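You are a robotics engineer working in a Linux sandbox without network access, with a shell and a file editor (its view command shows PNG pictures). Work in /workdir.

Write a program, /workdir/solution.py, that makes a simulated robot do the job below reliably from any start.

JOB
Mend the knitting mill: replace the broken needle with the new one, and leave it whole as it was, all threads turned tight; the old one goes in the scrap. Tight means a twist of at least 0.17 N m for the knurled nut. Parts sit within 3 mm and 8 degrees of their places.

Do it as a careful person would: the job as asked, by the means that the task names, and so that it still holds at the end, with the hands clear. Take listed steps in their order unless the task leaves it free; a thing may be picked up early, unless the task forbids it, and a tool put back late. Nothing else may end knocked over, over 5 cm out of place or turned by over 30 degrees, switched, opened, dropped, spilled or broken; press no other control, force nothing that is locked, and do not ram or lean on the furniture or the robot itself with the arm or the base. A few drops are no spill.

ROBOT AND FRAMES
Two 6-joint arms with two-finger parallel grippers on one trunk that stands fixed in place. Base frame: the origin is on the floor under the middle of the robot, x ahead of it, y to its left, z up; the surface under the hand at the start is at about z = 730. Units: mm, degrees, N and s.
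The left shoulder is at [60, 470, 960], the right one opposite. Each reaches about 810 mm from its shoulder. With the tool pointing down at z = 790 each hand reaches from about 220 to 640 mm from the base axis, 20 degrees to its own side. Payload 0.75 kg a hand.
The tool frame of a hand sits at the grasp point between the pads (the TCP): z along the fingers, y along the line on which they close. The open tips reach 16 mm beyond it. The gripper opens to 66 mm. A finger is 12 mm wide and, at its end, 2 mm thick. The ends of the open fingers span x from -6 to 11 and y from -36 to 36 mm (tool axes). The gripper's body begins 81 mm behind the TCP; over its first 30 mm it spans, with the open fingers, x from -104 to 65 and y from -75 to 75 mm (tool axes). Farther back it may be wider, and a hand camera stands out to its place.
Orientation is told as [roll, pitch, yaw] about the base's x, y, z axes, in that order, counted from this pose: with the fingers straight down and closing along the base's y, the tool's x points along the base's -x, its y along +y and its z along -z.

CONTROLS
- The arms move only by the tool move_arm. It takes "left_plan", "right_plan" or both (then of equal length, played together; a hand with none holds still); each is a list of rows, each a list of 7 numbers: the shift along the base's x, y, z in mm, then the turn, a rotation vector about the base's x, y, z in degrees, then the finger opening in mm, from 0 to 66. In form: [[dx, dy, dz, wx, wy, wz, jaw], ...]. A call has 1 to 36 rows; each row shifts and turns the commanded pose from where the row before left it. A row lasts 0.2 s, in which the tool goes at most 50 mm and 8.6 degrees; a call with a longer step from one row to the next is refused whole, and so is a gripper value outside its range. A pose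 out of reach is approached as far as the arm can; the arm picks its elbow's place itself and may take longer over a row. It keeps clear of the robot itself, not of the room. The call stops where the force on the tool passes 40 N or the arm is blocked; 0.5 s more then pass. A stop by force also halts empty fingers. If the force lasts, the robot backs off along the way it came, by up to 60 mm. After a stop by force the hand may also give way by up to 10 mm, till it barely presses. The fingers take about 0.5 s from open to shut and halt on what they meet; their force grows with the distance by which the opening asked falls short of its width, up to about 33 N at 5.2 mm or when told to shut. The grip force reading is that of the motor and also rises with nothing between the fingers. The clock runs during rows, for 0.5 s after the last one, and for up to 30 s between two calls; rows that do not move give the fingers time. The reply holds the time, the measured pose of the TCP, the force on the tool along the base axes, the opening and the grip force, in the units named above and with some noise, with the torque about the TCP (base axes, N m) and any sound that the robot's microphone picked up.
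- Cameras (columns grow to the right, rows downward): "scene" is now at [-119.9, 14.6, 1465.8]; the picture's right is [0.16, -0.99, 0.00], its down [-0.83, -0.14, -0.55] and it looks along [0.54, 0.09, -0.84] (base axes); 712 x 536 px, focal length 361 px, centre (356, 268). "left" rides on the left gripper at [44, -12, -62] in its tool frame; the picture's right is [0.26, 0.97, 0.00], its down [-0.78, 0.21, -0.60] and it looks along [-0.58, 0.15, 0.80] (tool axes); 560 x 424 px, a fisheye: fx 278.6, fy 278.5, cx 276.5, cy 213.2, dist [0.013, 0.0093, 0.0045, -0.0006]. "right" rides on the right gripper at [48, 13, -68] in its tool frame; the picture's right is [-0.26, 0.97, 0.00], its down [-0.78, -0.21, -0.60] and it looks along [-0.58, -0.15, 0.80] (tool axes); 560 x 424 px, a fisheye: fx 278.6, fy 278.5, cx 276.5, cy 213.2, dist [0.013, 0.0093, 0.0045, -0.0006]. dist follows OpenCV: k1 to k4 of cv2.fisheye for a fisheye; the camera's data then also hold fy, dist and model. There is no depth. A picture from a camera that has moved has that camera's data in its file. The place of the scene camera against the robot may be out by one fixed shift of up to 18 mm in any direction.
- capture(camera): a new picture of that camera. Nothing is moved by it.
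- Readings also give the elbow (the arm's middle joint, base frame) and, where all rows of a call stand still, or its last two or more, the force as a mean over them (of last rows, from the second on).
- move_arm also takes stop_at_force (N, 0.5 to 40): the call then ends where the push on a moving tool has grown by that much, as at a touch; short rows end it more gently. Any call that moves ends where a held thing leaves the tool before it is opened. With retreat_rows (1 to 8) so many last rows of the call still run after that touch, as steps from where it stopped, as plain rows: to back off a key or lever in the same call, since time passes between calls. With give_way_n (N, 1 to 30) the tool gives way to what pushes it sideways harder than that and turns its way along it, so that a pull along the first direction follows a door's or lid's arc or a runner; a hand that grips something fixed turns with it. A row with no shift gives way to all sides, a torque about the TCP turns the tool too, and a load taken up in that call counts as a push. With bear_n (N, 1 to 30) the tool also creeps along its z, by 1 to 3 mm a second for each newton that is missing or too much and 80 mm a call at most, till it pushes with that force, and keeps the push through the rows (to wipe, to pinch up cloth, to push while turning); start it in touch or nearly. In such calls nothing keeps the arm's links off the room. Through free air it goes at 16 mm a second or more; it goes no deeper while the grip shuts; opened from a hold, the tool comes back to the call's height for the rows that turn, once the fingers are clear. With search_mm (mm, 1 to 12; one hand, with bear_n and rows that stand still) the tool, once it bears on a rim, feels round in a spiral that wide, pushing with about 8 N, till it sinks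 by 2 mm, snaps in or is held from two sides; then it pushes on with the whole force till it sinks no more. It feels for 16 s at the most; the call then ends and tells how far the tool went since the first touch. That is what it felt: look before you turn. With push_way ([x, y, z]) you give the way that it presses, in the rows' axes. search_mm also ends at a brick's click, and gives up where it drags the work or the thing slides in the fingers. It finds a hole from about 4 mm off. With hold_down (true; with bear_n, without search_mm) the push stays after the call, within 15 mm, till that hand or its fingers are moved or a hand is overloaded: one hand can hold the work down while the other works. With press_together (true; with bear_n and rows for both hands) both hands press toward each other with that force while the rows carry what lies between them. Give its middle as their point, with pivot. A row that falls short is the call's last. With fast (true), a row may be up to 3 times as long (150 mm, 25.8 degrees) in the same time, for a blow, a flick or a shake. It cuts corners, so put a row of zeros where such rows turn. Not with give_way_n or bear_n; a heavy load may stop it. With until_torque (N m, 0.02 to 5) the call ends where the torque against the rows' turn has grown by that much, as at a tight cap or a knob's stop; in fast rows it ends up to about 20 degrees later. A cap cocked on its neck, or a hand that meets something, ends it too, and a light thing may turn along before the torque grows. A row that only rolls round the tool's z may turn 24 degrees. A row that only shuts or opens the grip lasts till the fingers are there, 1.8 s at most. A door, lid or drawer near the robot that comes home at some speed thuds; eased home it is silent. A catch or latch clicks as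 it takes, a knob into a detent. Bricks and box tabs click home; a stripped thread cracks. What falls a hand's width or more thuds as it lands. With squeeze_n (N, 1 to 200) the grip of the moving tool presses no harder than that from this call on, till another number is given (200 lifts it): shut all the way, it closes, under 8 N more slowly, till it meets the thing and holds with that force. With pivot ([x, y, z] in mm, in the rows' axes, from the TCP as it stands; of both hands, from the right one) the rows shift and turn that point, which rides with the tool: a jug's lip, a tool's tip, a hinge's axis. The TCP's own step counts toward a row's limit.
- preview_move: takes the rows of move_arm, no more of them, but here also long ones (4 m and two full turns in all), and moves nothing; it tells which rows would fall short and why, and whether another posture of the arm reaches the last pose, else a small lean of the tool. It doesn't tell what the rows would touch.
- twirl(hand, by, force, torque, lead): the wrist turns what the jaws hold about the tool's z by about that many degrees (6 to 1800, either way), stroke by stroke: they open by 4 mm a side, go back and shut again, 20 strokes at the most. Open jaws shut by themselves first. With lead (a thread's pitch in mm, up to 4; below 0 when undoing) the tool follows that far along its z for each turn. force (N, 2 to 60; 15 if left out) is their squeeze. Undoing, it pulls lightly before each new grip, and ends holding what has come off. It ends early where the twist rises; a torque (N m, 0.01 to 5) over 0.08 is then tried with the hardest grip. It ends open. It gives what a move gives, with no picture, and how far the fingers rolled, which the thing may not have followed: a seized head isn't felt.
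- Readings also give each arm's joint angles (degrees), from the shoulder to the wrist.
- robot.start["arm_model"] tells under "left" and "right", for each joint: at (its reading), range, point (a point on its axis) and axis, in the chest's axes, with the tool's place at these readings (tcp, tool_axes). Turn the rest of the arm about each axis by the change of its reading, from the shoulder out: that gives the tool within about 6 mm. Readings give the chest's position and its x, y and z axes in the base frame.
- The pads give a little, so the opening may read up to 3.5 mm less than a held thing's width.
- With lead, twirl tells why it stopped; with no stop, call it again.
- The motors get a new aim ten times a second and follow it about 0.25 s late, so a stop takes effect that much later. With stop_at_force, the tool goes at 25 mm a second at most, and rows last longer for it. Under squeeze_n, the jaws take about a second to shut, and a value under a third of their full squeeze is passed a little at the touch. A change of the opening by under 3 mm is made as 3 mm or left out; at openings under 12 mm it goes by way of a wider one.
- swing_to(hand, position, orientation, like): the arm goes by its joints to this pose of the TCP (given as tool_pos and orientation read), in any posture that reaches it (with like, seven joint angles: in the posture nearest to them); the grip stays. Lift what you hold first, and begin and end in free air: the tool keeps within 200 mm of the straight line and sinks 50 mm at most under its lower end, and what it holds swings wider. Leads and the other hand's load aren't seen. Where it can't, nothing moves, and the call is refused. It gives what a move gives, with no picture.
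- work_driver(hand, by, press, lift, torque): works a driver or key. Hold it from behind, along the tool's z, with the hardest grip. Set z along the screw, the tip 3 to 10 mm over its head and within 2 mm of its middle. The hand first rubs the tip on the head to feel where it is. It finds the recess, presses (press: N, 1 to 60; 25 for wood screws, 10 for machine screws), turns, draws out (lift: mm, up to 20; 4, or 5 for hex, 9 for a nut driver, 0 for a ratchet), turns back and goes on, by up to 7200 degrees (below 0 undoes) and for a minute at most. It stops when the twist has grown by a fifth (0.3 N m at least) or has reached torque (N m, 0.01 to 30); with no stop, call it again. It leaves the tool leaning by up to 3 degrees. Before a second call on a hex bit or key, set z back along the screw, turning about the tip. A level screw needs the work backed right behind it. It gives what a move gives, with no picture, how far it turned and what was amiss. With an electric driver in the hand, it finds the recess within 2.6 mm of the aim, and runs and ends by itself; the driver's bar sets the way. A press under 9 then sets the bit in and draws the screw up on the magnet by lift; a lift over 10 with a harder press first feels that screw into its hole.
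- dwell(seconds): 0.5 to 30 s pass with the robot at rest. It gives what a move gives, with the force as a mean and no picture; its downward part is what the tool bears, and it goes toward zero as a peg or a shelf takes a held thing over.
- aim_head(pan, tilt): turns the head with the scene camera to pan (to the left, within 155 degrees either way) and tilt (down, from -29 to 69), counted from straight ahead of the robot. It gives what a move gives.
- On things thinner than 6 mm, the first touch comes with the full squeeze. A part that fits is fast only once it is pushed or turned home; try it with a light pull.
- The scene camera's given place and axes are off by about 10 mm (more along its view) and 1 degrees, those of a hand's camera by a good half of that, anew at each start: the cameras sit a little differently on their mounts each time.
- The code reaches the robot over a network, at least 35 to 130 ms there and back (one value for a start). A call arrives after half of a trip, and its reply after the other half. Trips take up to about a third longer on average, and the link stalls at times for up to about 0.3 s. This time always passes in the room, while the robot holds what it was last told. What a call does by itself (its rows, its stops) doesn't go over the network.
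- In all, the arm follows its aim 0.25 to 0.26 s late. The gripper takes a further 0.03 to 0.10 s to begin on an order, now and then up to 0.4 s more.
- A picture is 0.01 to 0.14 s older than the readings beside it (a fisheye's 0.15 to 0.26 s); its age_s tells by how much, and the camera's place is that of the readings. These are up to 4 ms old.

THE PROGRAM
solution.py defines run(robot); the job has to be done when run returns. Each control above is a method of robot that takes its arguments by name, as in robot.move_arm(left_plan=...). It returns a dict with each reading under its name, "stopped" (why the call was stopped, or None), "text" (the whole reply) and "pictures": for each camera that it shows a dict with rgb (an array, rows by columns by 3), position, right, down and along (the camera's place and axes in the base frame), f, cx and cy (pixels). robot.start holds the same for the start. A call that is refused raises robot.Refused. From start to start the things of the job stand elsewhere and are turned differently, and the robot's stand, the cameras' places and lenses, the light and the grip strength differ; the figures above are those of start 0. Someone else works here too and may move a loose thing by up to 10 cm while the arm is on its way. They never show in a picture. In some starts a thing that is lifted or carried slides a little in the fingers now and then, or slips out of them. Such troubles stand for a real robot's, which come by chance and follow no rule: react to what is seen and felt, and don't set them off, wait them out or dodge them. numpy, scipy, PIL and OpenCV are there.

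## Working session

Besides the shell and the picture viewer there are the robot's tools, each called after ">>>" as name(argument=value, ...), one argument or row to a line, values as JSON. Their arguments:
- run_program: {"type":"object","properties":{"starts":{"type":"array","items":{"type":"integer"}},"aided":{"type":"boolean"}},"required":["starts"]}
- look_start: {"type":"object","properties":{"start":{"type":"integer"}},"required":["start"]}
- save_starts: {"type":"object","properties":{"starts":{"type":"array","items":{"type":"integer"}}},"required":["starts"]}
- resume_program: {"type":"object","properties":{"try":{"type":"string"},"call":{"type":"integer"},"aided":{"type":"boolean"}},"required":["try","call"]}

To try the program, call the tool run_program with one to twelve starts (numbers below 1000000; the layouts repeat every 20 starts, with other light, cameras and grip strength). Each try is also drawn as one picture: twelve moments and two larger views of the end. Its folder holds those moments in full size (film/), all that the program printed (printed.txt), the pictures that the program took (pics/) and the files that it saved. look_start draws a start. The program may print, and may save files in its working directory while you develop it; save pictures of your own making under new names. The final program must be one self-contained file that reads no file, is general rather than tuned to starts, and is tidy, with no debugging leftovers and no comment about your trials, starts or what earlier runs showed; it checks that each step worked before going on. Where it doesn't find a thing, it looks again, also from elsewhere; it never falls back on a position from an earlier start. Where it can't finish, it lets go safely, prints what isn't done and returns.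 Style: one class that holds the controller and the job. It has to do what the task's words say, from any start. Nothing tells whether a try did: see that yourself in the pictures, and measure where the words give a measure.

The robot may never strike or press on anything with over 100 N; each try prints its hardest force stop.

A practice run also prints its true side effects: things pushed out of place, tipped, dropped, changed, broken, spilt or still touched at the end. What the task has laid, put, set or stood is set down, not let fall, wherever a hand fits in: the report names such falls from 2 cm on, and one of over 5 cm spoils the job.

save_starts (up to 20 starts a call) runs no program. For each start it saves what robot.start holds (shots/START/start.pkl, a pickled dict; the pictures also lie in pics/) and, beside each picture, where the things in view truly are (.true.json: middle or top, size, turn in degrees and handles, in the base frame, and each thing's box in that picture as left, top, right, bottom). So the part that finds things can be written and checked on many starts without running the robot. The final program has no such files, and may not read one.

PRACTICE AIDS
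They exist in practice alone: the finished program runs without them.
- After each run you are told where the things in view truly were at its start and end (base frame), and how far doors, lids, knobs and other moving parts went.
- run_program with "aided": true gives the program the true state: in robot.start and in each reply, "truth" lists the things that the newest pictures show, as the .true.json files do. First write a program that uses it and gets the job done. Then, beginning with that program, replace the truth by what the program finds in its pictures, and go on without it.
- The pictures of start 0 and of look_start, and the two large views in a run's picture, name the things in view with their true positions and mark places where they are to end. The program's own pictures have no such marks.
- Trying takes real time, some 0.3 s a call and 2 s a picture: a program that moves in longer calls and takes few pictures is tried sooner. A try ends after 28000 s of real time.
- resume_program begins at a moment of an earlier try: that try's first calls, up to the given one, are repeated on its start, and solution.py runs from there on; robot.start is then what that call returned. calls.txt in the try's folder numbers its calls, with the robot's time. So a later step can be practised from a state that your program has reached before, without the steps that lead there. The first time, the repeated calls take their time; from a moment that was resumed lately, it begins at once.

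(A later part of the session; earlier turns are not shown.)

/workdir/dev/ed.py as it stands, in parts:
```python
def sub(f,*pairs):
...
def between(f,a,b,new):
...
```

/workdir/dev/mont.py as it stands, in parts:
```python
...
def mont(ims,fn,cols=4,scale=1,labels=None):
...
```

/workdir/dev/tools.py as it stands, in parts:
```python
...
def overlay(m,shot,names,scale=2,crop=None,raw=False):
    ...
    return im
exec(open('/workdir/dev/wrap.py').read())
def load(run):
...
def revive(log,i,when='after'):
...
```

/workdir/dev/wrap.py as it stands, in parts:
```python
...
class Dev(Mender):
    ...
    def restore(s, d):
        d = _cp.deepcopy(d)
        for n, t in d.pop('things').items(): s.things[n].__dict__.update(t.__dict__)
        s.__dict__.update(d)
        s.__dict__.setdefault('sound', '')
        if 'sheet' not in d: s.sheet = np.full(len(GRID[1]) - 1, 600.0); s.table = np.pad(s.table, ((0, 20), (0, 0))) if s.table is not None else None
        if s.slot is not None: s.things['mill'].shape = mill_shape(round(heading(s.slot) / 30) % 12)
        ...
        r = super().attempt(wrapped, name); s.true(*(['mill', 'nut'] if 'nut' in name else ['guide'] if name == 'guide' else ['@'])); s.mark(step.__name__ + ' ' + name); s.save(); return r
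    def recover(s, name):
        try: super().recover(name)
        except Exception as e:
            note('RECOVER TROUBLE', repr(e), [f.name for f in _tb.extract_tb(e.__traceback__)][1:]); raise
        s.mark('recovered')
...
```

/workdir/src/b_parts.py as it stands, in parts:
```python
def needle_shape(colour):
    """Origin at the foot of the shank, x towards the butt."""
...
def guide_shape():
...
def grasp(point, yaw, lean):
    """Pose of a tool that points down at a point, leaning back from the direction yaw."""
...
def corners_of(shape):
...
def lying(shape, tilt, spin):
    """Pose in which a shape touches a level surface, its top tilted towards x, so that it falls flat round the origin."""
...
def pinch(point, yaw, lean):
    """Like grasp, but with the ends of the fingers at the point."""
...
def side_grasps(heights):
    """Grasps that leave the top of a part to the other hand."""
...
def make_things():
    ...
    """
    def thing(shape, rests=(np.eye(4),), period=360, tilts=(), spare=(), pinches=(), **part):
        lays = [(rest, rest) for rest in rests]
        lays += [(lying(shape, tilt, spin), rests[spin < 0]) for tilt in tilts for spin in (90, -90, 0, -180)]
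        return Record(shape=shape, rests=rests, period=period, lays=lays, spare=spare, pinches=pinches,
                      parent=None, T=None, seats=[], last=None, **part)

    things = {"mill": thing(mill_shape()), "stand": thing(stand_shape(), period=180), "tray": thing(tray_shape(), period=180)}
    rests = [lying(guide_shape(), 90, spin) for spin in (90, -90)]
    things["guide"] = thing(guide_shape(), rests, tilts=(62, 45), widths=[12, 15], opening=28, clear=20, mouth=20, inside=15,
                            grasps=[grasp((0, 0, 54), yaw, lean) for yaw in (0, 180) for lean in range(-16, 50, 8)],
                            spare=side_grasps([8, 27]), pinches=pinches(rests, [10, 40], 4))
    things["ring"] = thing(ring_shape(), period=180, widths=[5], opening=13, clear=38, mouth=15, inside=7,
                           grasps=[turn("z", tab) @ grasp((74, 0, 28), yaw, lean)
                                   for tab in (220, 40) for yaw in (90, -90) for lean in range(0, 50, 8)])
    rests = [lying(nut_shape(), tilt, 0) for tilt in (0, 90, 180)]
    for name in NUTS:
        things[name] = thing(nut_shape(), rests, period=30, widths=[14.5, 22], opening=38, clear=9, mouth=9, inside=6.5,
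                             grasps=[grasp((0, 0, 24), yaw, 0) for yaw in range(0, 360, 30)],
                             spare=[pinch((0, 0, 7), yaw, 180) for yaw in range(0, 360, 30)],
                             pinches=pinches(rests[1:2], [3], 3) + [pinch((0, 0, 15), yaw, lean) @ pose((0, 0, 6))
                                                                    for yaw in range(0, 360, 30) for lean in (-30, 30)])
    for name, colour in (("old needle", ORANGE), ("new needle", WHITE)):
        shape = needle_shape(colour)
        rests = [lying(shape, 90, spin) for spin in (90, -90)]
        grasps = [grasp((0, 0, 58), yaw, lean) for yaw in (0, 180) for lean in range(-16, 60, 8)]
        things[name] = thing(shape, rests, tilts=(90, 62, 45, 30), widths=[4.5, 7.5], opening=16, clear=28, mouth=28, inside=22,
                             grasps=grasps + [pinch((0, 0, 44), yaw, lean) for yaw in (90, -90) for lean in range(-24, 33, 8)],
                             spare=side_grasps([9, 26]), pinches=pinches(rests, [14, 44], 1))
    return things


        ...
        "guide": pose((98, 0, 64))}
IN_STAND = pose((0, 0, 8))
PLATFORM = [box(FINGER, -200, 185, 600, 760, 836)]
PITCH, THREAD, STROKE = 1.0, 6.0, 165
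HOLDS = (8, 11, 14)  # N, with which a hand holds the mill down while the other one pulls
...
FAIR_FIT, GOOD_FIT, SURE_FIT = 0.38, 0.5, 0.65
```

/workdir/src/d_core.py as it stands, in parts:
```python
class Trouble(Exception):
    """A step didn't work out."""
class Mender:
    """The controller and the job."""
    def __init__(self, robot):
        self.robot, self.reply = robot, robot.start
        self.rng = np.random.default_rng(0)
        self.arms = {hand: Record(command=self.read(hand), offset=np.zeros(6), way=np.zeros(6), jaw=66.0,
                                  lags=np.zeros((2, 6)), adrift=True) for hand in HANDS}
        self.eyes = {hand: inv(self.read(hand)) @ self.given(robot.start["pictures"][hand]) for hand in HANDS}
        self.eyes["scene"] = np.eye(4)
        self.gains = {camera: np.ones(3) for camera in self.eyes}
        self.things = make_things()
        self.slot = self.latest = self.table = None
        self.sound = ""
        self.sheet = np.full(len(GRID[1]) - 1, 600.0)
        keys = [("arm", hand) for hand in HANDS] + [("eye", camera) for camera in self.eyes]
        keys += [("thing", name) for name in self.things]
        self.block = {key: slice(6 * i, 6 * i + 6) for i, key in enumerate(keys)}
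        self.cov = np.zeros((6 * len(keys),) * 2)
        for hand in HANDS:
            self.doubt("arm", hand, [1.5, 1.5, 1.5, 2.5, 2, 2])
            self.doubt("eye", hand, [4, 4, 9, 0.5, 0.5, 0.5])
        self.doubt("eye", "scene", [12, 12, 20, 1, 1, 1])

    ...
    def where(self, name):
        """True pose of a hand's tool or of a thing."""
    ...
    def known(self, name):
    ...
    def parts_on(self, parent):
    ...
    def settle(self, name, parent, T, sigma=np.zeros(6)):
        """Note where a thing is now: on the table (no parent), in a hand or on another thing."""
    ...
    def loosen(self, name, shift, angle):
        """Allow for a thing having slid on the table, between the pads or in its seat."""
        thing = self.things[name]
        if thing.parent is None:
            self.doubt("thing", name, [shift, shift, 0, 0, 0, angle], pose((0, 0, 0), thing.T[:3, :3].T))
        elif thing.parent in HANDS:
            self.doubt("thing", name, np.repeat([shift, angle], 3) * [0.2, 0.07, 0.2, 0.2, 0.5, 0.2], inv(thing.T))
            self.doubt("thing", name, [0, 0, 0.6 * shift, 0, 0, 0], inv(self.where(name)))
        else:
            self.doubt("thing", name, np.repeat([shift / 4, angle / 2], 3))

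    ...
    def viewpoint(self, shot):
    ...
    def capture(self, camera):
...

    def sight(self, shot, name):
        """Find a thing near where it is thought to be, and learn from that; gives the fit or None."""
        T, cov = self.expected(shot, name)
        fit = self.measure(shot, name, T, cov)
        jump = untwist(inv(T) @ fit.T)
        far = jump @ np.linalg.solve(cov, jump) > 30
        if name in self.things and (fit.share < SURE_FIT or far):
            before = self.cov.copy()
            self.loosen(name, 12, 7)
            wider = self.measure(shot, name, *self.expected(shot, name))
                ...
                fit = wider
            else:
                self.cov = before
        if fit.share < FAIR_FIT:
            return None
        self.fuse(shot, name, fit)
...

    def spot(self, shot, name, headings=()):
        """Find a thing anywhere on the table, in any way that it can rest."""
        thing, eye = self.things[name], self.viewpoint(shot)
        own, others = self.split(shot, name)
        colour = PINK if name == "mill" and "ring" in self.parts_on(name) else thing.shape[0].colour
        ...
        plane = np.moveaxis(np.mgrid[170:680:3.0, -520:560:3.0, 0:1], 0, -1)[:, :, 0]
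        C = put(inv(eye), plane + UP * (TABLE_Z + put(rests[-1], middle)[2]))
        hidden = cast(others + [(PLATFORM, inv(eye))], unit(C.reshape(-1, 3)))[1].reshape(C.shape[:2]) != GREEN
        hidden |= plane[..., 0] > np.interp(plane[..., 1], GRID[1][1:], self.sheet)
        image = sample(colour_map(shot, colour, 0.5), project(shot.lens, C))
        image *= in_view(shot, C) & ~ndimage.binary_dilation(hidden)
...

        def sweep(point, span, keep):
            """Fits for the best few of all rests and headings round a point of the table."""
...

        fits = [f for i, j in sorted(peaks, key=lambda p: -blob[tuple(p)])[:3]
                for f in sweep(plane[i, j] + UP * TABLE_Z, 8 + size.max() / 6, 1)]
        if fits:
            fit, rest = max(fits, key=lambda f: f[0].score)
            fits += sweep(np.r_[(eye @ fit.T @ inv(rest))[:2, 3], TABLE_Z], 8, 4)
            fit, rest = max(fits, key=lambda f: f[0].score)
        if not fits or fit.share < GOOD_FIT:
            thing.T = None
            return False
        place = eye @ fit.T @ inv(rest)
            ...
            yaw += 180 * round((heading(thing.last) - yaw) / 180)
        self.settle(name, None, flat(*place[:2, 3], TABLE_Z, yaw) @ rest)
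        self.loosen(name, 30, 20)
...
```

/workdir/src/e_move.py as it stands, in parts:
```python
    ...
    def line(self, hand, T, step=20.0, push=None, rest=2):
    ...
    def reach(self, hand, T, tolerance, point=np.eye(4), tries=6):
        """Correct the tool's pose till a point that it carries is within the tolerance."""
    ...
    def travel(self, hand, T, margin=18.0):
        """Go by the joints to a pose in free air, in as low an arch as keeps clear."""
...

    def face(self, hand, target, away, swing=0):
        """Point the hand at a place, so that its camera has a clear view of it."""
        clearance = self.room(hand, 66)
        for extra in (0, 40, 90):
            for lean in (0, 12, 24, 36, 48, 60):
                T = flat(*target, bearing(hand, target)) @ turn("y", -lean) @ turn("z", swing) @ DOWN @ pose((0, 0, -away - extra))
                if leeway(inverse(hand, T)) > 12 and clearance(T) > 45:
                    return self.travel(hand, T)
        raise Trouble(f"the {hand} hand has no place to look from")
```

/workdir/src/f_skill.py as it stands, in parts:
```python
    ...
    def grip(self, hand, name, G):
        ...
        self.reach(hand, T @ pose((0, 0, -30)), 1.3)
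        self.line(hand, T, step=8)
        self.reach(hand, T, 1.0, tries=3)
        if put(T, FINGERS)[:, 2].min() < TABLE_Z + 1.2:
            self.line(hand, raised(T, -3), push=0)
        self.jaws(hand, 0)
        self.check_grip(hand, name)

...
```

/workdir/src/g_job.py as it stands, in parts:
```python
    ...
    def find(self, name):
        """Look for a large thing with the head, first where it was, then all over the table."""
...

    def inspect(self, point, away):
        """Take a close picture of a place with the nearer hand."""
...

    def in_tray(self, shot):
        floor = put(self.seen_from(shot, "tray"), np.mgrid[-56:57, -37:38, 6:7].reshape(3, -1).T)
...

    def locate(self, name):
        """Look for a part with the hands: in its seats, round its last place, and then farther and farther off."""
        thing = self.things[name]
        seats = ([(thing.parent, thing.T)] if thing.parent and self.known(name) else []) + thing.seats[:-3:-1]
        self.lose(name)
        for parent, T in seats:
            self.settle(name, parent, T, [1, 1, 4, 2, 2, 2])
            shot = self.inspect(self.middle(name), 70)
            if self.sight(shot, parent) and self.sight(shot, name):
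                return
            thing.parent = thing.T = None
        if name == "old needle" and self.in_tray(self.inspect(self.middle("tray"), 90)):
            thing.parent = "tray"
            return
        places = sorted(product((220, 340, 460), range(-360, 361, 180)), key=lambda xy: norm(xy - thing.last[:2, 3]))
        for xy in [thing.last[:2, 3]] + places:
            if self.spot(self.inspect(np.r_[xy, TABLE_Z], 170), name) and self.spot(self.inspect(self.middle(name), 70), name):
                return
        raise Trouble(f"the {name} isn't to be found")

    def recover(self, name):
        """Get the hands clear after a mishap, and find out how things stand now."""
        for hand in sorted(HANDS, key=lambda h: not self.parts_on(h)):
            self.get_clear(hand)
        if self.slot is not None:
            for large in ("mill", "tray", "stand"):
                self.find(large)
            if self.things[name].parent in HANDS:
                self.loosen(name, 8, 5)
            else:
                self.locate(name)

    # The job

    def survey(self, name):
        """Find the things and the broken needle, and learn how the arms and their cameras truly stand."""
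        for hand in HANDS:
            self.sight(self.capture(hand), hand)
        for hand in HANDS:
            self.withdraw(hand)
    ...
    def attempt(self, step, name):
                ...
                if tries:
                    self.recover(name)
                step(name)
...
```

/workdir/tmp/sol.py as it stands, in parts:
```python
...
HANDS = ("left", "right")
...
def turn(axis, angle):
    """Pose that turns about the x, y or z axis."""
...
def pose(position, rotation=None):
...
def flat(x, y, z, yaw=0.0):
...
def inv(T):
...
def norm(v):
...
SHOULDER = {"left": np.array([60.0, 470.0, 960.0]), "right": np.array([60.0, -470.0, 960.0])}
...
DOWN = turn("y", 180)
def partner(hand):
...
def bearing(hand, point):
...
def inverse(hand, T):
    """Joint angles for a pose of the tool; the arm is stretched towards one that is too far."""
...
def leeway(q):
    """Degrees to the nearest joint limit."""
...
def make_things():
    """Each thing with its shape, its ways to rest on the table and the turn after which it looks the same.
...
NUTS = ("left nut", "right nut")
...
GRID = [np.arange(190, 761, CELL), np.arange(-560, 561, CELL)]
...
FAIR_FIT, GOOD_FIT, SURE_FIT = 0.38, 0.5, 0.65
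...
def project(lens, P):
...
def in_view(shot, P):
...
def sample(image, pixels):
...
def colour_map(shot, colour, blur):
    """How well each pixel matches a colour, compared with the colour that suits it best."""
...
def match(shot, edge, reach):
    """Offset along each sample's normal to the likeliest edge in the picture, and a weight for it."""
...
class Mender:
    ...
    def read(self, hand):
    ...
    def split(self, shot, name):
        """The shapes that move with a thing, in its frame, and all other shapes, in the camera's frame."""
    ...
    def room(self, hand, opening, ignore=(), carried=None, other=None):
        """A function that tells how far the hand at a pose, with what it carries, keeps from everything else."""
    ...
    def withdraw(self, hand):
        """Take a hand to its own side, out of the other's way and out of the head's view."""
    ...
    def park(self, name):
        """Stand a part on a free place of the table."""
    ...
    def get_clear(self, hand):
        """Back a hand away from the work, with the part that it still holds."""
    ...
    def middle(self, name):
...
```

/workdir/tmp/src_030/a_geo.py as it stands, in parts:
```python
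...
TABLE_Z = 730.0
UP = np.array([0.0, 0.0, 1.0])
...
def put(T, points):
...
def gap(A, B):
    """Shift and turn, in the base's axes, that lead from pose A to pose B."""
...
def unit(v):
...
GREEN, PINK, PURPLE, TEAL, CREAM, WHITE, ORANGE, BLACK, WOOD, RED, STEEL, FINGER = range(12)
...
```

```bash
cd /workdir && grep -l "left the tool" runs/*/notes.txt | tr '\n' ' '; echo; ls runs | sed 's/_.*//' | uniq -c | tr '\n' ' '; echo; cat dev/t51.py; grep -h "stopped in row" runs/034_start201/notes.txt | cut -c1-250 | head -3; python - <<'E'
import sys; sys.path.insert(0,'/workdir/dev')
from tools import *
log=load('034_start201')
for n,name,kw,r in log['calls']:
    if 155<=n<=160: print(n,name,r['stopped'],r['right_opening'],r['text'][:0])
E
```

```text
runs/028_start2/notes.txt runs/028_start5/notes.txt runs/034_start212/notes.txt 
      1 002       1 003       1 004       3 005       1 006       1 007       1 008       1 009       1 010       1 011       1 012       1 013       1 014       1 015       1 016       1 017       1 018       1 019       1 020       1 021       1 022       1 023       1 024       1 025       1 026       1 027       4 028       4 029      12 030       1 031      12 032      12 033      12 034 
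import sys; sys.path.insert(0,'dev')
from tools import *
key={'guide':'yarn guide','ring':'needle ring'}
for f in sorted(sum([glob.glob(f'runs/{r}_start*/log.pkl') for r in sys.argv[1:]],[])):
    log=pickle.load(open(f,'rb'))
    for i,sh in enumerate(log['shots']):
        if 'after' not in sh: continue
        for n,t in sh['before']['things'].items():
            a=sh['after']['things'][n]
            if t.parent in HANDS and a.parent==t.parent and any(x[0]==n for x in sh['fits']):
                d=untwist(inv(t.T)@a.T); shares=[round(x[2],2) for x in sh['fits'] if x[0]==n]
                c=corners_of(make_things()[n].shape).mean(0); dc=put(inv(t.T)@a.T,c)-c
                if norm(dc)>2.5 or norm(d[3:])>3 or max(shares)<0.6: print(f.split('/')[1],i,n,t.parent,dc.round(1),d[3:].round(1),shares)
155 move_arm None 21.3 
156 move_arm None 21.3 
157 move_arm None 21.3 
158 move_arm None 29.4 
159 move_arm None 0.0 
160 move_arm None 0.0 
```

```bash
cd /workdir && for s in 2 5; do grep -B4 -A3 "left the tool" runs/028_start$s/notes.txt | cut -c1-230; echo; done; for r in 028 029 030 032; do grep -h "TROUBLE" runs/${r}_*/notes.txt | cut -c10-150 | sort | uniq -c | sort -rn | head -8; echo; done
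```

```text
269  812 grip right ring [ 57.  48.  28.  -0.  -0. -50.] [ 32.  21. 130.  -0.  29.  18.]
271  817 pic 51 right ring True 0.78 0.73 [ 0.8 -1.   1.  -0.1 -0.1 -0.1]
275  822   draw -0.0 [-2.2 -0.9  4.8 -0.3  0.6  0.2] [9.3, 6.7, -11.4] 5.0
276  823   draw -0.0 [-3.4 -1.5 15.2 -0.2  0.5  0.2] [10.7, 5.8, -9.9] 5.0
278  827   ! move_arm ['t: 526.3', 'stopped in row 8 (right hand): the held thing left the tool; the commanded pose is now the measured one']
278  827 TROUBLE Trouble('the right arm was stopped on its way') ['fit_ring', 'seat', 'enter', 'travel']
278  827 == mark trouble t 526.3
281  830 pic 52 scene mill True 0.69 0.58 [-0.1  0.1  0.1  0.   0.   0. ]

339  979   roll 165 q 164.7 torque 0.02 [0.27, 0.05, 0.03] 22.0 5.9 at [ -0.6  94.5 114.8]
342  986 pic 61 left mill True 0.62 0.29 [-0.8  0.5 -0.1 -0.   0.   0.8]
345 1008   roll 165 q 164.6 torque 0.04 [0.04, 0.0, 0.2] 22.4 6.8 at [  0.8  97.2 114.2]
348 1015 pic 62 left mill True 0.64 0.3 [ 1.2  0.6 -0.  -0.   0.  -0.9]
351 1031   ! move_arm ['t: 670.0', 'stopped in row 10 (left hand): the held thing left the tool; the commanded pose is now the measured one']
351 1031   roll 165 q 50.9 torque -0.03 [-0.41, -0.02, -0.07] 0.0 2.4 at [  9.7 102.1 113.6]
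354 1045 pic 63 left mill True 0.56 0.33 [  3.9   6.1   0.4  -0.1  -0.  -21.5]
354 1045 TROUBLE Trouble('the mill has moved') ['do_up_nut', 'regrip']

      9 TROUBLE Trouble("the mill isn't where it was") ['do_up_nut', 'regrip', 'look']
      5 TROUBLE Trouble("the mill isn't where it was") ['turn_guide_aside', 'grip', 'grip', 'close_in', 'look']
      4 TROUBLE Trouble('no hand can carry the left nut') ['do_up_nut', 'fetch']
      1 TROUBLE Trouble('the right hand has no clear way') ['take_ring_off', 'park', 'travel']
      1 TROUBLE Trouble('the right arm was stopped on its way') ['fit_ring', 'seat', 'enter', 'travel']
      1 TROUBLE Trouble('the mill has moved') ['do_up_nut', 'regrip']
      1 TROUBLE Trouble("the ring isn't where it was") ['take_ring_off', 'park', 'look']
      1 TROUBLE Trouble("the old needle isn't where it was") ['scrap_needle', 'look']


      5 TROUBLE Trouble('no hand can turn the right nut') ['undo_nut', 'over_nut']
      3 TROUBLE Trouble("the right hand can't reach") ['fit_needle', 'fetch', 'pick_up', 'grip', 'grip', 'close_in', 'travel']
      2 TROUBLE Trouble("the guide isn't home") ['press_guide']
      1 TROUBLE Trouble('the right hand has no clear way') ['fit_needle', 'seat', 'enter', 'travel']
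      1 TROUBLE Trouble('the mill has moved') ['undo_nut', 'regrip']
      1 TROUBLE Trouble('the left hand has no clear way') ['scrap_needle', 'travel']
      1 TROUBLE Trouble('no hand can carry the left nut') ['do_up_nut', 'fetch', 'relay']
      1 TROUBLE Trouble("the new needle isn't where it was") ['fit_needle', 'fetch', 'hand_over', 'hand_over', 'grip', 'grip', 'close_in', 'look']

      1 TROUBLE Trouble('the left arm was stopped on its way') ['survey', 'face', 'travel']
      1 TROUBLE Trouble("the guide won't go into its seat") ['fit_guide', 'seat', 'enter']
      1 TROUBLE Refused('row 7 steps farther than a row can; nothing moved') ['survey', 'face', 'travel', 'follow', 'follow', 'play', 'call', 'call',
```

```bash
cd /workdir && grep -A14 "left the tool" runs/028_start2/notes.txt | cut -c1-200; python - <<'E'
import sys; sys.path.insert(0,'/workdir/dev')
from tools import *
log=load('028_start2')
for n,name,kw,r in log['calls']:
    if 275<=n<=279: print(n,name,r['t'],r['stopped'],r['right_opening'],r['right_tool_pos'],r['right_orientation'],r['right_contact_force'],len(kw.get('right_plan',[])))
ims=[]
for i in (51,52,53):
    p=log['shots'][i]['picture']; ims.append(cv2.resize(cv2.imdecode(p['rgb'],1),(560,424)))
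mont(ims,'tmp/a.png',3,1,[51,52,53])
E
```

```text
278  827   ! move_arm ['t: 526.3', 'stopped in row 8 (right hand): the held thing left the tool; the commanded pose is now the measured one']
278  827 TROUBLE Trouble('the right arm was stopped on its way') ['fit_ring', 'seat', 'enter', 'travel']
278  827 == mark trouble t 526.3
281  830 pic 52 scene mill True 0.69 0.58 [-0.1  0.1  0.1  0.   0.   0. ]
281  830 pic 52 scene tray True 0.73 0.86 [-0.1 -0.1  0.  -0.  -0.  -0. ]
281  830 pic 52 scene stand True 0.82 1.01 [-0.1 -0.2 -0.  -0.  -0.  -0. ]
283  835 pic 53 right mill False 0.43 0.37 [ 0.  0. -0. -0.  0.  0.]
285  839 pic 54 right spot ring True [ 359. -344.  730.   -0.    0.   78.]
287  843 pic 55 right spot ring True [ 360. -344.  730.    0.   -0.   78.]
287  843 == mark recovered t 542.2
287  843 grip right ring [ 57.  48.  28.  -0.  -0. -50.] [ 36.  23. 126.  -0.  31.   8.]
289  846 pic 56 right ring True 0.77 0.79 [-1.1 -0.3 -0.1  0.1  0.1 -0.1]
293  850   draw -0.0 [-1.7 -1.3  4.  -0.2  0.7  0.1] [6.9, 6.0, -11.1] 5.0
294  852   draw -0.0 [-2.8 -1.5 14.8 -0.2  0.2  0.1] [10.6, 6.6, -10.2] 5.0
297  858 pic 57 right mill True 0.73 0.56 [-0.8  1.2 -2.  -0.   0.1  0.1]
275 move_arm 521.2 None 5.0 [328.2, -307.8, 761.5] [-1.6, -1.5, 15.4] [9.3, 6.7, -11.4] 3
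276 move_arm 522.4 None 5.0 [327.3, -308.7, 771.9] [-1.7, -1.6, 15.3] [10.7, 5.8, -9.9] 3
277 move_arm 523.6 None 5.0 [327.6, -308.8, 786.1] [-1.9, -1.3, 15.2] [-1.5, -1.4, -11.8] 3
278 move_arm 526.3 stopped in row 8 (right hand): the held thing left the tool; the commanded pose is now the measured one 0.0 [340.5, -277.5, 834.7] [-3.1, -6.5, 39.7] [2.5, 0.8, 1.6] 36
279 swing_to 527.1 None 0.0 [340.2, -277.8, 834.6] [-3.1, -6.4, 39.7] [-2.7, -3.6, -2.4] 0
```

View /workdir/tmp/a.png

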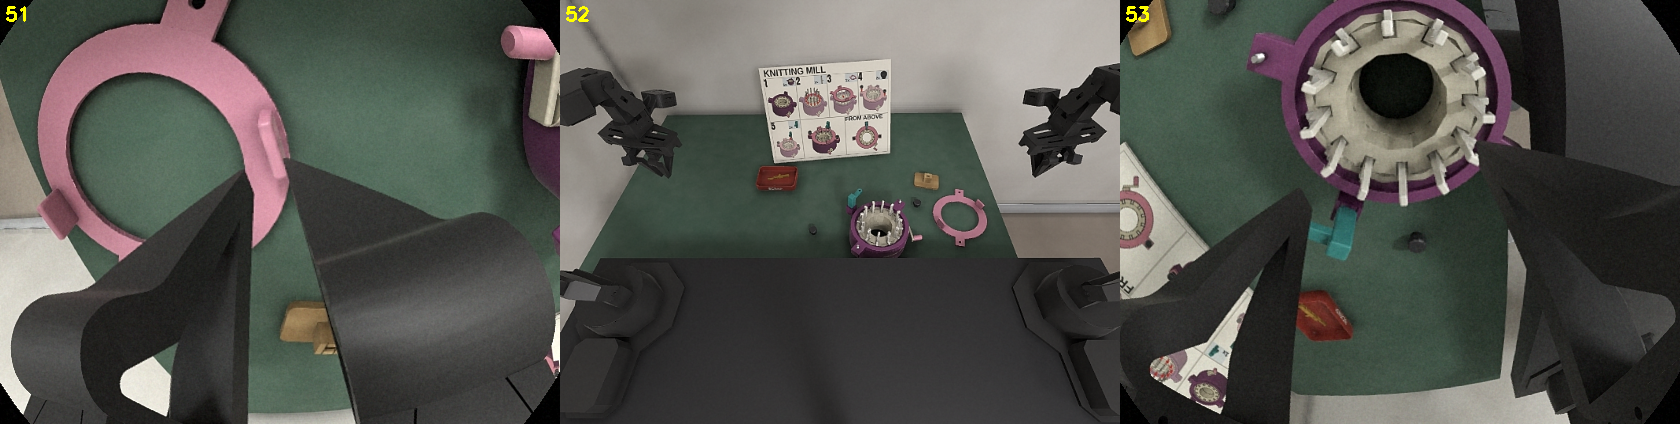

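```bash
cd /workdir && cat > dev/t55.py <<'E'
from tools import *
log=load('034_start207'); m,shot=revive(log,48); target=m.middle('new needle'); hand='right'
clearance=m.room(hand,66); print(target, np.interp(target[1],GRID[1][1:],m.sheet))
for extra in (0,40,90):
    row=[]
    for lean in (0,12,24,36,48,60):
        T = flat(*target, bearing(hand, target)) @ turn("y", -lean) @ turn("z", 30) @ DOWN @ pose((0, 0, -70 - extra))
        row.append('%4.0f/%3.0f'%(leeway(inverse(hand,T)),clearance(T)))
    print(extra,*row)
print(m.sheet[::8].round(0))
E
python dev/t55.py; grep -A200 "DROP fit_needle" runs/034_start218/notes.txt | grep -v "scene\|mark" | cut -c1-170 | head -50
```

```text
[ 417.89 -174.02  732.45] 577.5
0   32/ -5   27/ -5    6/ -2  -30/  6  -30/ 16  -30/  7
40   36/  3   32/ -1   11/  4  -30/ 12  -30/ 23  -30/ 16
90   40/ 34   40/ 39   18/ 42   -6/ 41  -30/ 30  -30/-12
[800. 800. 742. 742. 742. 718. 592. 562. 568. 572. 578. 582. 592. 592. 598. 602. 608. 742. 742. 742. 742. 742. 742. 742. 742. 742. 742. 800.]
247  657 DROP fit_needle new needle mid [411. -83. 881.]
248  658   ! move_arm ['t: 486.5', 'heard: thud']
249  659 TROUBLE Trouble('the right arm was stopped on its way') ['fit_needle', 'seat', 'enter', 'travel']
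253  666 pic 45 right mill True 0.82 0.74 [-1.5 -1.3 -1.9 -0.2  0.2 -0.1]
253  666 pic 45 right new needle False 0.38 0.19 [ 0.  0. -0.  0. -0. -0.]
255  669 pic 46 right stand True 0.65 0.44 [ 0.2  0.9  0.7 -0.  -0.   0.1]
255  670 pic 46 right new needle False 0.13 0.0 [-0.  0. -0. -0. -0. -0.]
257  673 pic 47 right spot new needle False 
260  681 pic 48 left spot new needle True [ 451. -429.  732.   69.  -69.  -69.]
263  689 pic 49 right spot new needle True [ 488. -438.  732.  -69.   69.  -69.]
263  689 grip right new needle [ -0. -15.  18.  69. -69.  69.] [ 4. 38. 96. -0. 45.  4.]
265  693 pic 50 right new needle False 0.35 0.19 [ 0.  0.  0.  0.  0. -0.]
265  693 TROUBLE Trouble("the new needle isn't where it was") ['fit_needle', 'fetch', 'pick_up', 'grip', 'grip', 'close_in', 'look']
269  700 pic 52 right mill True 0.83 0.75 [-0.1 -0.2 -0.4 -0.  -0.  -0. ]
269  701 pic 52 right new needle False 0.05 -0.0 [ 0.  0. -0.  0. -0. -0.]
271  704 pic 53 right stand True 0.64 0.44 [ 0.1 -0.1  0.7 -0.1 -0.   0. ]
271  705 pic 53 right new needle False 0.12 -0.0 [-0.  0. -0. -0.  0. -0.]
273  709 pic 54 right spot new needle True [ 623. -436.  732.  -69.   70.  -70.]
275  715 pic 55 right spot new needle False 
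277  720 pic 56 right spot new needle True [ 355.  -94.  732.  -27. -112.  112.]
279  725 pic 57 right spot new needle True [ 193.  556.  732.   -1. -127.  127.]
279  730 TROUBLE Trouble('there is no room on the table for the new needle') ['fit_needle', 'fetch', 'park', 'parking']
283  740 pic 59 right mill True 0.82 0.76 [ 0.2 -0.3 -0.6 -0.  -0.  -0. ]
283  740 pic 59 right new needle False 0.28 0.21 [-0. -0.  0. -0.  0. -0.]
285  744 pic 60 right stand True 0.64 0.45 [ 0.2  0.2  0.6 -0.  -0.   0. ]
285  744 pic 60 right new needle False 0.14 0.01 [ 0.  0. -0.  0.  0.  0.]
288  752 pic 61 left spot new needle False 
290  757 pic 62 left spot new needle True [186.  -2. 732.   0. 127. 127.]
290  757 RECOVER TROUBLE Trouble('the left hand has no place to look from') ['recover', 'locate', 'inspect', 'face']
294  764 pic 64 right mill True 0.83 0.72 [-0.2  0.1 -0.4 -0.   0.   0. ]
294  764 pic 64 right new needle False 0.5 0.36 [-0. -0. -0. -0.  0. -0.]
296  768 pic 65 right stand True 0.65 0.45 [ 1.8 -1.2  1.  -0.1 -0.   0.4]
296  768 pic 65 right new needle False 0.45 0.02 [-0.  0.  0.  0.  0. -0.]
298  773 pic 66 right spot new needle True [ 190.  499.  732.   -0. -127.  127.]
299  776 RECOVER TROUBLE Trouble('the left hand has no place to look from') ['recover', 'locate', 'inspect', 'face']
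302  781 pic 68 right mill True 0.81 0.74 [-0.7 -0.9 -0.9 -0.1  0.1 -0. ]
302  781 pic 68 right new needle False 0.37 0.36 [ 0.  0. -0.  0. -0.  0.]
304  784 pic 69 right stand True 0.65 0.46 [ 0.6 -0.5  0.9 -0.1 -0.  -0. ]
304  784 pic 69 right new needle False 0.39 0.0 [-0.  0. -0. -0. -0.  0.]
305  787 RECOVER TROUBLE Trouble('the left hand has no place to look from') ['recover', 'locate', 'inspect', 'face']
308  792 pic 71 right mill True 0.82 0.74 [-0.2 -0.6 -1.  -0.1  0.1 -0.1]
308  792 pic 71 right new needle False 0.41 0.33 [-0. -0. -0. -0.  0. -0.]
310  795 pic 72 right stand True 0.66 0.45 [ 0.3 -0.3  0.9 -0.1 -0.   0. ]
310  795 pic 72 right new needle False 0.2 0.0 [-0. -0.  0. -0.  0. -0.]
311  798 RECOVER TROUBLE Trouble('the left hand has no place to look from') ['recover', 'locate', 'inspect', 'face']
314  803 pic 74 right mill True 0.83 0.75 [-0.4 -0.2 -0.8 -0.1  0.1  0. ]
314  803 pic 74 right new needle True 0.56 0.23 [-4.9 -3.9 -0.3  1.1 -4.1 -1.4]
314  803 grip right new needle [  0.  -1.  60.  -6.  -6. -90.] [ 63.  31.  90.   9.  57. -37.]
316  806 pic 75 right mill True 0.84 0.79 [ 0.5  0.1  0.   0.  -0.   0. ]
321  810 TROUBLE Trouble("the new needle isn't between the fingers") ['fit_needle', 'fetch', 'pick_up', 'grip', 'grip', 'check_grip']
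```

```bash
cd /workdir && cat > dev/t56.py <<'E'
from tools import *
import re,collections
out=[]
for f in sorted(glob.glob('runs/03[024]_start*/log.pkl')):
    log=pickle.load(open(f,'rb')); notes=open(f.replace('log.pkl','notes.txt')).read().split('\n')
    for l in notes:
        if 'reach grip False' in l:
            v=[float(x) for x in re.findall(r'\[([^\]]*)\]',l)[-1].split()]; out.append((round(norm(np.array(v[:3])),1),f.split('/')[1],l[:4]))
print(sorted(out)[::-1][:25], len(out))
sh=collections.defaultdict(list)
for f in sorted(glob.glob('runs/032_start*/log.pkl')):
    log=pickle.load(open(f,'rb')); notes=open(f.replace('log.pkl','notes.txt')).read().split('\n')
    for l in notes:
        mm=re.match(r'\s*\d+\s+\d+ pic (\d+) (\w+) (.*?) (True|False) ([\d.]+) (-?[\d.]+)',l)
        if mm and mm[3] in make_things() if False else mm and mm[3] in ('guide','ring','left nut','right nut','new needle','old needle'):
            p=log['shots'][int(mm[1])]['before']['things'][mm[3]].parent
            sh[mm[3].split()[-1],'hand' if p in HANDS else p].append((float(mm[5]),float(mm[6])))
for k,v in sorted(sh.items(),key=str): print(k,len(v),np.percentile(v,[0,10,50],axis=0).T.round(2).tolist())
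E
python dev/t56.py
```

```text
[(np.float64(19.2), '034_start212', '153 '), (np.float64(18.8), '034_start212', '128 '), (np.float64(18.7), '034_start200', ' 58 '), (np.float64(18.5), '034_start212', '109 '), (np.float64(18.4), '034_start212', ' 82 '), (np.float64(16.7), '034_start212', ' 54 '), (np.float64(4.7), '032_start100', ' 34 '), (np.float64(3.2), '034_start209', '173 '), (np.float64(2.4), '032_start103', '298 '), (np.float64(2.4), '030_start1', '522 '), (np.float64(2.3), '030_start4', '466 '), (np.float64(2.2), '032_start115', '206 '), (np.float64(2.1), '030_start1', ' 32 '), (np.float64(2.0), '034_start209', '227 '), (np.float64(1.9), '030_start17', ' 34 '), (np.float64(1.9), '030_start12', '293 '), (np.float64(1.8), '034_start205', ' 37 '), (np.float64(1.7), '032_start110', '207 '), (np.float64(1.5), '034_start205', ' 33 '), (np.float64(1.5), '030_start13', ' 33 '), (np.float64(1.3), '032_start111', '212 '), (np.float64(1.3), '032_start109', ' 32 '), (np.float64(1.2), '034_start218', '240 '), (np.float64(1.2), '032_start110', ' 32 '), (np.float64(1.2), '032_start109', '228 ')] 38
('guide', 'hand') 76 [[0.54, 0.62, 0.74], [0.52, 0.57, 0.68]]
('guide', 'mill') 36 [[0.72, 0.85, 0.94], [0.64, 0.81, 0.94]]
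('needle', 'hand') 45 [[0.53, 0.61, 0.73], [0.11, 0.28, 0.45]]
('needle', 'mill') 12 [[0.56, 0.69, 0.9], [0.41, 0.43, 0.48]]
('nut', 'hand') 72 [[0.65, 0.8, 0.9], [0.35, 0.52, 0.66]]
('nut', 'mill') 24 [[0.71, 0.73, 0.88], [0.54, 0.58, 0.7]]
('nut', None) 48 [[0.67, 0.77, 0.87], [0.63, 0.67, 0.74]]
('ring', 'hand') 60 [[0.65, 0.71, 0.8], [0.61, 0.68, 0.79]]
('ring', 'mill') 12 [[0.84, 0.86, 0.92], [0.72, 0.78, 0.87]]
('ring', None) 24 [[0.69, 0.71, 0.77], [0.76, 0.76, 0.8]]
```

```bash
cd /workdir && cp -r src tmp/src_034 && cat > tmp/e1.py <<'E'
import sys; sys.path.insert(0,'dev'); from ed import *
sub('d_core.py', '''    def sight(self, shot, name):''', '''    def sight(self, shot, name, least=FAIR_FIT):''',
    '''        if fit.share < FAIR_FIT:
            return None''', '''        if fit.share < least:
            return None''',
    '''    def spot(self, shot, name, headings=()):
        """Find a thing anywhere on the table, in any way that it can rest."""
        thing, eye = self.things[name], self.viewpoint(shot)
''', '''    def spot(self, shot, name, headings=(), ground=GREEN):
        """Find a thing anywhere on the table, or on the ring, in any way that it can rest."""
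        thing, eye, level = self.things[name], self.viewpoint(shot), LEVELS[ground]
''',
    '''plane + UP * (TABLE_Z + put(rests[-1], middle)[2]))''', '''plane + UP * (level + put(rests[-1], middle)[2]))''',
    '''unit(C.reshape(-1, 3)))[1].reshape(C.shape[:2]) != GREEN
        hidden |= plane[..., 0] > np.interp(plane[..., 1], GRID[1][1:], self.sheet)
''', '''unit(C.reshape(-1, 3)))[1].reshape(C.shape[:2]) != ground
        if shot.camera in HANDS:
            bare = sample(colour_map(shot, ground, 0.5), project(shot.lens, C)) > 0.4
            hidden |= ~ndimage.binary_closing(bare | hidden, iterations=10) | (norm(C) > 450)
        hidden |= plane[..., 0] > np.interp(plane[..., 1], GRID[1][1:], self.sheet)
''',
    '''sweep(plane[i, j] + UP * TABLE_Z,''', '''sweep(plane[i, j] + UP * level,''',
    '''[:2, 3], TABLE_Z], 8, 4)''', '''[:2, 3], level], 8, 4)''',
    '''            thing.T = None
            return False''', '''            self.settle(name, None, None)
            return False''',
    '''flat(*place[:2, 3], TABLE_Z, yaw)''', '''flat(*place[:2, 3], level, yaw)''')
sub('b_parts.py' if 'IN_STAND =' in open('src/b_parts.py').read() else 'a_geo.py', '''IN_STAND = pose((0, 0, 8))
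''', '''IN_STAND = pose((0, 0, 8))
LEVELS = {GREEN: TABLE_Z, PINK: TABLE_Z + 90}
''', '''rests = [lying(guide_shape(), 90, spin) for spin in (90, -90)]''', '''rests = [lying(guide_shape(), 90, spin) for spin in (90, -90, 0)]''',
'''rests = [lying(shape, 90, spin) for spin in (90, -90)]''', '''rests = [lying(shape, 90, spin) for spin in (90, -90, 180)]''',
'''spare=[pinch((0, 0, 7), yaw, 180) for yaw in range(0, 360, 30)],''', '''spare=[pinch((0, 0, 7), yaw, 180) for yaw in range(0, 360, 30)] + side_grasps([4, 16]),''')
sub('e_move.py', '''    def face(self, hand, target, away, swing=0):
        """Point the hand at a place, so that its camera has a clear view of it."""
        clearance = self.room(hand, 66)
        for extra in (0, 40, 90):
            for lean in (0, 12, 24, 36, 48, 60):
                T = flat(*target, bearing(hand, target)) @ turn("y", -lean) @ turn("z", swing) @ DOWN @ pose((0, 0, -away - extra))
                if leeway(inverse(hand, T)) > 12 and clearance(T) > 45:
                    return self.travel(hand, T)
''', '''    def face(self, hand, target, away, swing, slant=0):
        """Point the hand at a place, leaning by about the slant, so that its camera has a clear view of it."""
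        clearance = self.room(hand, 66)
        for extra, lean in product((0, 40, 90, 140), sorted(range(0, 61, 12), key=lambda a: abs(a - slant))):
            T = grasp(target, bearing(hand, target), lean) @ turn("z", -swing) @ pose((0, 0, -away - extra))
            if leeway(inverse(hand, T)) > 12 and clearance(T) > 45:
                return self.travel(hand, T)
''')
sub('f_skill.py', '''        self.line(hand, T, step=8)
        self.reach(hand, T, 1.0, tries=3)
''', '''        self.line(hand, T, step=8)
        if norm(gap(self.where(hand), T)[:3]) > 9:
            raise Trouble(f"the fingers can't get round the {name}")
        self.reach(hand, T, 1.0, tries=3)
''')
E
python tmp/e1.py; cat dev/ed.py; python - <<'E'
import sys; sys.path.insert(0,'/workdir/dev')
from tools import *
for n,sh in (('guide',guide_shape()),('needle',needle_shape(WHITE))):
    for spin in (0,180):
        T=lying(sh,90,spin); c=put(T,corners_of(sh)); print(n,spin,'z max',c[:,2].max().round(1),'corners on table',(c[:,2]<0.01).sum(), np.ptp(c[c[:,2]<0.01],axis=0))
A=flat(1,2,3,40) @ turn("y", -20) @ turn("z", 30) @ DOWN; B=grasp((1,2,3),40,20)@turn('z',-30); print(abs(A-B).max())
E
```

```text
def sub(f,*pairs):
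    s=open('/workdir/src/'+f).read()
    for a,b in zip(pairs[::2],pairs[1::2]):
        assert s.count(a)==1,(f,a,s.count(a)); s=s.replace(a,b)
    open('/workdir/src/'+f,'w').write(s)
def between(f,a,b,new):
    s=open('/workdir/src/'+f).read(); i=s.index(a); j=s.index(b,i+1) if b else len(s); open('/workdir/src/'+f,'w').write(s[:i]+new+s[j:])
guide 0 z max 48.6 corners on table 4 [41.7 15.2  0. ]
guide 180 z max 48.6 corners on table 2 [7.2 0.  0. ]
needle 0 z max 16.0 corners on table 4 [4.5 4.9 0. ]
needle 180 z max 16.0 corners on table 8 [72.   4.9  0. ]
5.551115123125783e-17
```

```bash
cd /workdir && cat > tmp/e2.py <<'E'
import sys; sys.path.insert(0,'dev'); from ed import *
between('g_job.py', '    def inspect(self', '    def in_tray(', '''    def inspect(self, point, away, slant=0):
        """Take a close picture of a place with the nearer hand, from another side after each mishap."""
        hand = min(HANDS, key=lambda h: norm(point - SHOULDER[h]) + 999 * len(self.parts_on(h)))
        self.withdraw(partner(hand))
        self.arms[hand].jaw = 60.0
        self.face(hand, point, away, (30, -30, 0)[self.mishaps % 3], slant)
        return self.capture(hand)

    def lose(self, name):
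        if self.known(name):
            self.things[name].last = self.where(name)
        self.settle(name, None, None)

''')
between('g_job.py', '    def locate(self', '    # The job', '''    def locate(self, name):
        """Look for a part with the hands: in its seats, round its last place, and then farther and farther off."""
        thing = self.things[name]
        seats = ([(thing.parent, thing.T)] if thing.parent and self.known(name) else []) + thing.seats[:-3:-1]
        self.lose(name)
        for parent, T in seats:
            self.settle(name, parent, T, [1, 1, 4, 2, 2, 2])
            shot = self.inspect(self.middle(name), 70)
            if self.sight(shot, parent) and self.sight(shot, name, SURE_FIT - 0.05):
                return
            self.settle(name, None, None)
        if name == "old needle" and self.in_tray(self.inspect(self.middle("tray"), 90)):
            thing.parent = "tray"
            return
        places = [(xy, GREEN) for xy in [thing.last[:2, 3], *product((240, 350, 460), range(-360, 361, 180))]]
        places += [(self.where("mill")[:2, 3], PINK)] * (name in NUTS and self.things["ring"].parent == "mill")
        for xy, ground in sorted(places, key=lambda place: norm(place[0] - thing.last[:2, 3])):
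            if (self.spot(self.inspect(np.r_[xy, LEVELS[ground]], 150), name, ground=ground)
                    and self.spot(self.inspect(self.middle(name), 100, 36), name, ground=ground)):
                return
        raise Trouble(f"the {name} isn't to be found")

    def recover(self, name, afresh):
        """Get the hands clear after a mishap, and find out how things stand now; afresh gives up a grasp."""
        self.mishaps += 1
        for hand in sorted(HANDS, key=lambda h: not self.parts_on(h)):
            self.get_clear(hand)
        if self.slot is None:
            return
        for large in ("mill", "tray", "stand"):
            self.find(large)
        if self.things[name].parent in HANDS:
            self.loosen(name, 8, 5)
            if not afresh:
                return
            self.park(name)
        self.locate(name)

''')
sub('g_job.py', 'self.recover(name)', 'self.recover(name, tries == 3)',
 '''        if thing.parent in HANDS:
            self.park(name)

    def take_ring_off''', '''        if thing.parent or self.where(name)[2, 3] > TABLE_Z + 40:
            self.park(name)

    def take_ring_off''')
sub('d_core.py', '''        self.sound = ""
''', '''        self.sound, self.mishaps = "", 0
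''')
s=open('dev/wrap.py').read()
s=s.replace("def recover(s, name):\n        try: super().recover(name)","def recover(s, name, *a):\n        try: super().recover(name, *a)").replace("s.__dict__.setdefault('sound', '')","s.__dict__.setdefault('sound', ''); s.__dict__.setdefault('mishaps', 0)")
open('dev/wrap.py','w').write(s)
E
python tmp/e2.py; cat > dev/t57.py <<'E'
# re-run spot on the recovery pictures
from tools import *
import re
key={'guide':'yarn guide','ring':'needle ring','left nut':'knurled nut','right nut':'knurled nut','new needle':'needle','old needle':'broken needle'}
for f in sorted(sum([glob.glob(f'runs/{r}*/log.pkl') for r in sys.argv[1:]],[])):
    log=pickle.load(open(f,'rb')); notes=open(f.replace('log.pkl','notes.txt')).read().split('\n'); k=0
    for l in notes:
        mm=re.match(r'\s*\d+\s+\d+ pic (\d+) (left|right) spot (.*?) (True|False)(.*)',l)
        if not mm: continue
        k+=1
        if k>7: break
        i,name=int(mm[1]),mm[3]; m,shot=revive(log,i,'before'); m.settle(name,None,None); t=time.time(); r=Mender.spot(m,shot,name)
        tr=[t_.get('centre') or t_.get('top') for t_ in log['shots'][i]['truth'] or [] if t_['name']==key[name] and (t_.get('centre') or t_.get('top'))[2]<770]
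        print(f.split('/')[1][-3:],i,name,'was',mm[4][0],'now',r,(m.middle(name).round(0),m.where(name)[2,:3].round(1),m.lastfit) if r else '',tr)
E
python dev/t57.py 034
```

```text
201 33 right nut was T now True (array([488., 138., 742.]), array([-1.,  0.,  0.]), (np.float64(0.77), 0.47)) [[355.0, 259.0, 741.0]]
201 34 right nut was T now True (array([484., 140., 741.]), array([ 0., -0.,  1.]), (np.float64(0.52), 0.39)) [[355.0, 259.0, 741.0]]
204 25 left nut was T now True (array([381., 165., 742.]), array([-1.,  0.,  0.]), (np.float64(0.63), 0.61)) [[380.0, 166.0, 741.0]]
204 26 left nut was T now True (array([382., 164., 742.]), array([-1.,  0.,  0.]), (np.float64(0.7), 0.46)) [[380.0, 166.0, 741.0]]
205 34 right nut was F now False  [[490.0, 355.0, 741.0]]
205 35 right nut was T now True (array([ 636., -403.,  742.]), array([-1.,  0.,  0.]), (np.float64(0.73), 0.34)) [[490.0, 355.0, 741.0]]
205 38 right nut was F now False  [[490.0, 355.0, 741.0]]
205 39 right nut was T now False  [[490.0, 355.0, 741.0]]
205 42 right nut was F now False  [[490.0, 355.0, 741.0]]
205 43 right nut was T now True (array([ 636., -404.,  742.]), array([-1.,  0.,  0.]), (np.float64(0.67), 0.34)) [[490.0, 355.0, 741.0]]
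205 46 right nut was F now False  [[490.0, 355.0, 741.0]]
207 47 new needle was F now True (array([ 417., -173.,  732.]), array([-0.,  1.,  0.]), (np.float64(0.45), 0.48)) [[425.0, -181.0, 732.0]]
207 48 new needle was T now True (array([ 418., -174.,  732.]), array([-0.,  1.,  0.]), (np.float64(0.77), 0.47)) [[425.0, -181.0, 732.0]]
207 52 new needle was T now True (array([ 418., -174.,  732.]), array([-0.,  1.,  0.]), (np.float64(0.69), 0.5)) [[425.0, -181.0, 732.0]]
207 53 new needle was F now True (array([605.,  59., 736.]), array([1., 0., 0.]), (np.float64(0.45), 0.34)) [[425.0, -181.0, 732.0]]
207 54 new needle was T now True (array([ 418., -174.,  732.]), array([-0.,  1.,  0.]), (np.float64(0.51), 0.46)) [[425.0, -181.0, 732.0]]
207 58 new needle was F now True (array([ 418., -174.,  732.]), array([-0.,  1.,  0.]), (np.float64(0.79), 0.49)) [[425.0, -181.0, 732.0]]
207 59 new needle was T now True (array([ 418., -174.,  732.]), array([-0.,  1.,  0.]), (np.float64(0.48), 0.44)) [[425.0, -181.0, 732.0]]
209 23 left nut was T now False  [[530.0, 174.0, 740.0]]
209 24 left nut was T now True (array([532., 179., 739.]), array([-0.,  0., -1.]), (np.float64(0.51), 0.49)) [[530.0, 174.0, 740.0]]
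209 68 left nut was T now True (array([533., 181., 739.]), array([-0.,  0., -1.]), (np.float64(0.41), 0.43)) [[530.0, 174.0, 740.0]]
209 69 left nut was T now True (array([532., 181., 739.]), array([-0.,  0., -1.]), (np.float64(0.5), 0.5)) [[530.0, 174.0, 740.0]]
209 72 left nut was T now True (array([533., 181., 739.]), array([-0.,  0., -1.]), (np.float64(0.65), 0.55)) [[530.0, 174.0, 740.0]]
209 73 left nut was T now True (array([533., 181., 739.]), array([-0.,  0., -1.]), (np.float64(0.54), 0.58)) [[530.0, 174.0, 740.0]]
209 76 left nut was T now True (array([532., 181., 739.]), array([-0.,  0., -1.]), (np.float64(0.44), 0.45)) [[530.0, 174.0, 740.0]]
214 23 left nut was T now True (array([500., 319., 741.]), array([ 0., -0.,  1.]), (np.float64(0.56), 0.39)) [[501.0, 317.0, 741.0]]
214 24 left nut was T now True (array([500., 319., 741.]), array([ 0., -0.,  1.]), (np.float64(0.49), 0.44)) [[501.0, 317.0, 741.0]]
214 48 new needle was T now True (array([341., -79., 736.]), array([1., 0., 0.]), (np.float64(0.44), 0.48)) [[347.0, -77.0, 738.0]]
215 35 right nut was T now True (array([ 390., -219.,  739.]), array([-0.,  0., -1.]), (np.float64(0.52), 0.44)) [[320.0, 136.0, 741.0]]
215 36 right nut was T now True (array([ 390., -219.,  739.]), array([-0.,  0., -1.]), (np.float64(0.51), 0.29)) [[320.0, 136.0, 741.0]]
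215 46 old needle was T now True (array([313.,  88., 732.]), array([-0., -1.,  0.]), (np.float64(0.49), 0.27)) []
215 47 old needle was T now True (array([313.,  88., 732.]), array([-0., -1.,  0.]), (np.float64(0.62), 0.43)) []
215 61 ring was F now False  [[354.0, -382.0, 744.0]]
215 62 ring was T now False  [[354.0, -382.0, 744.0]]
215 63 ring was T now True (array([ 358., -380.,  734.]), array([ 0., -0.,  1.]), (np.float64(0.45), 0.65)) [[354.0, -382.0, 744.0]]
218 47 new needle was F now True (array([618., 119., 732.]), array([-0., -1.,  0.]), (np.float64(0.54), 0.42)) [[332.0, -128.0, 732.0]]
218 48 new needle was T now False  [[332.0, -128.0, 732.0]]
218 49 new needle was T now True (array([ 597., -436.,  736.]), array([1., 0., 0.]), (np.float64(0.83), 0.63)) [[332.0, -128.0, 732.0]]
218 54 new needle was T now True (array([ 661., -435.,  736.]), array([1., 0., 0.]), (np.float64(0.61), 0.37)) [[332.0, -128.0, 732.0]]
218 55 new needle was F now False  [[332.0, -128.0, 732.0]]
218 56 new needle was T now True (array([ 333., -135.,  732.]), array([-0., -1.,  0.]), (np.float64(0.52), 0.54)) [[332.0, -128.0, 732.0]]
218 57 new needle was T now True (array([ 334., -138.,  732.]), array([-0., -1.,  0.]), (np.float64(0.75), 0.49)) [[332.0, -128.0, 732.0]]
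```

```bash
cd /workdir && cat > dev/t58.py <<'E'
from tools import *
ims=[];lab=[]
for run,i,name in eval(sys.argv[1]):
    log=load('034_start%d'%run if run<1000 and run>99 else run); m,shot=revive(log,i,'before'); m.settle(name,None,None); r=Mender.spot(m,shot,name)
    im=overlay(m,shot,[name] if r else [],1,raw=True)
    ys=GRID[1][1:]; P=np.c_[m.sheet,ys,0*ys+730]; C=put(inv(m.viewpoint(shot)),P); 
    for p in project(shot.lens,C[in_view(shot,C)]): cv2.circle(im,tuple(int(v) for v in p),1,(255,0,0),-1)
    ims.append(im); lab.append(f'{run}:{i} {r}')
mont(ims,'tmp/a.png',3,1,lab)
E
python dev/t58.py "[(205,35,'right nut'),(207,53,'new needle'),(218,47,'new needle'),(218,49,'new needle'),(215,61,'ring'),(215,62,'ring')]"
```

```text
(no output)
```

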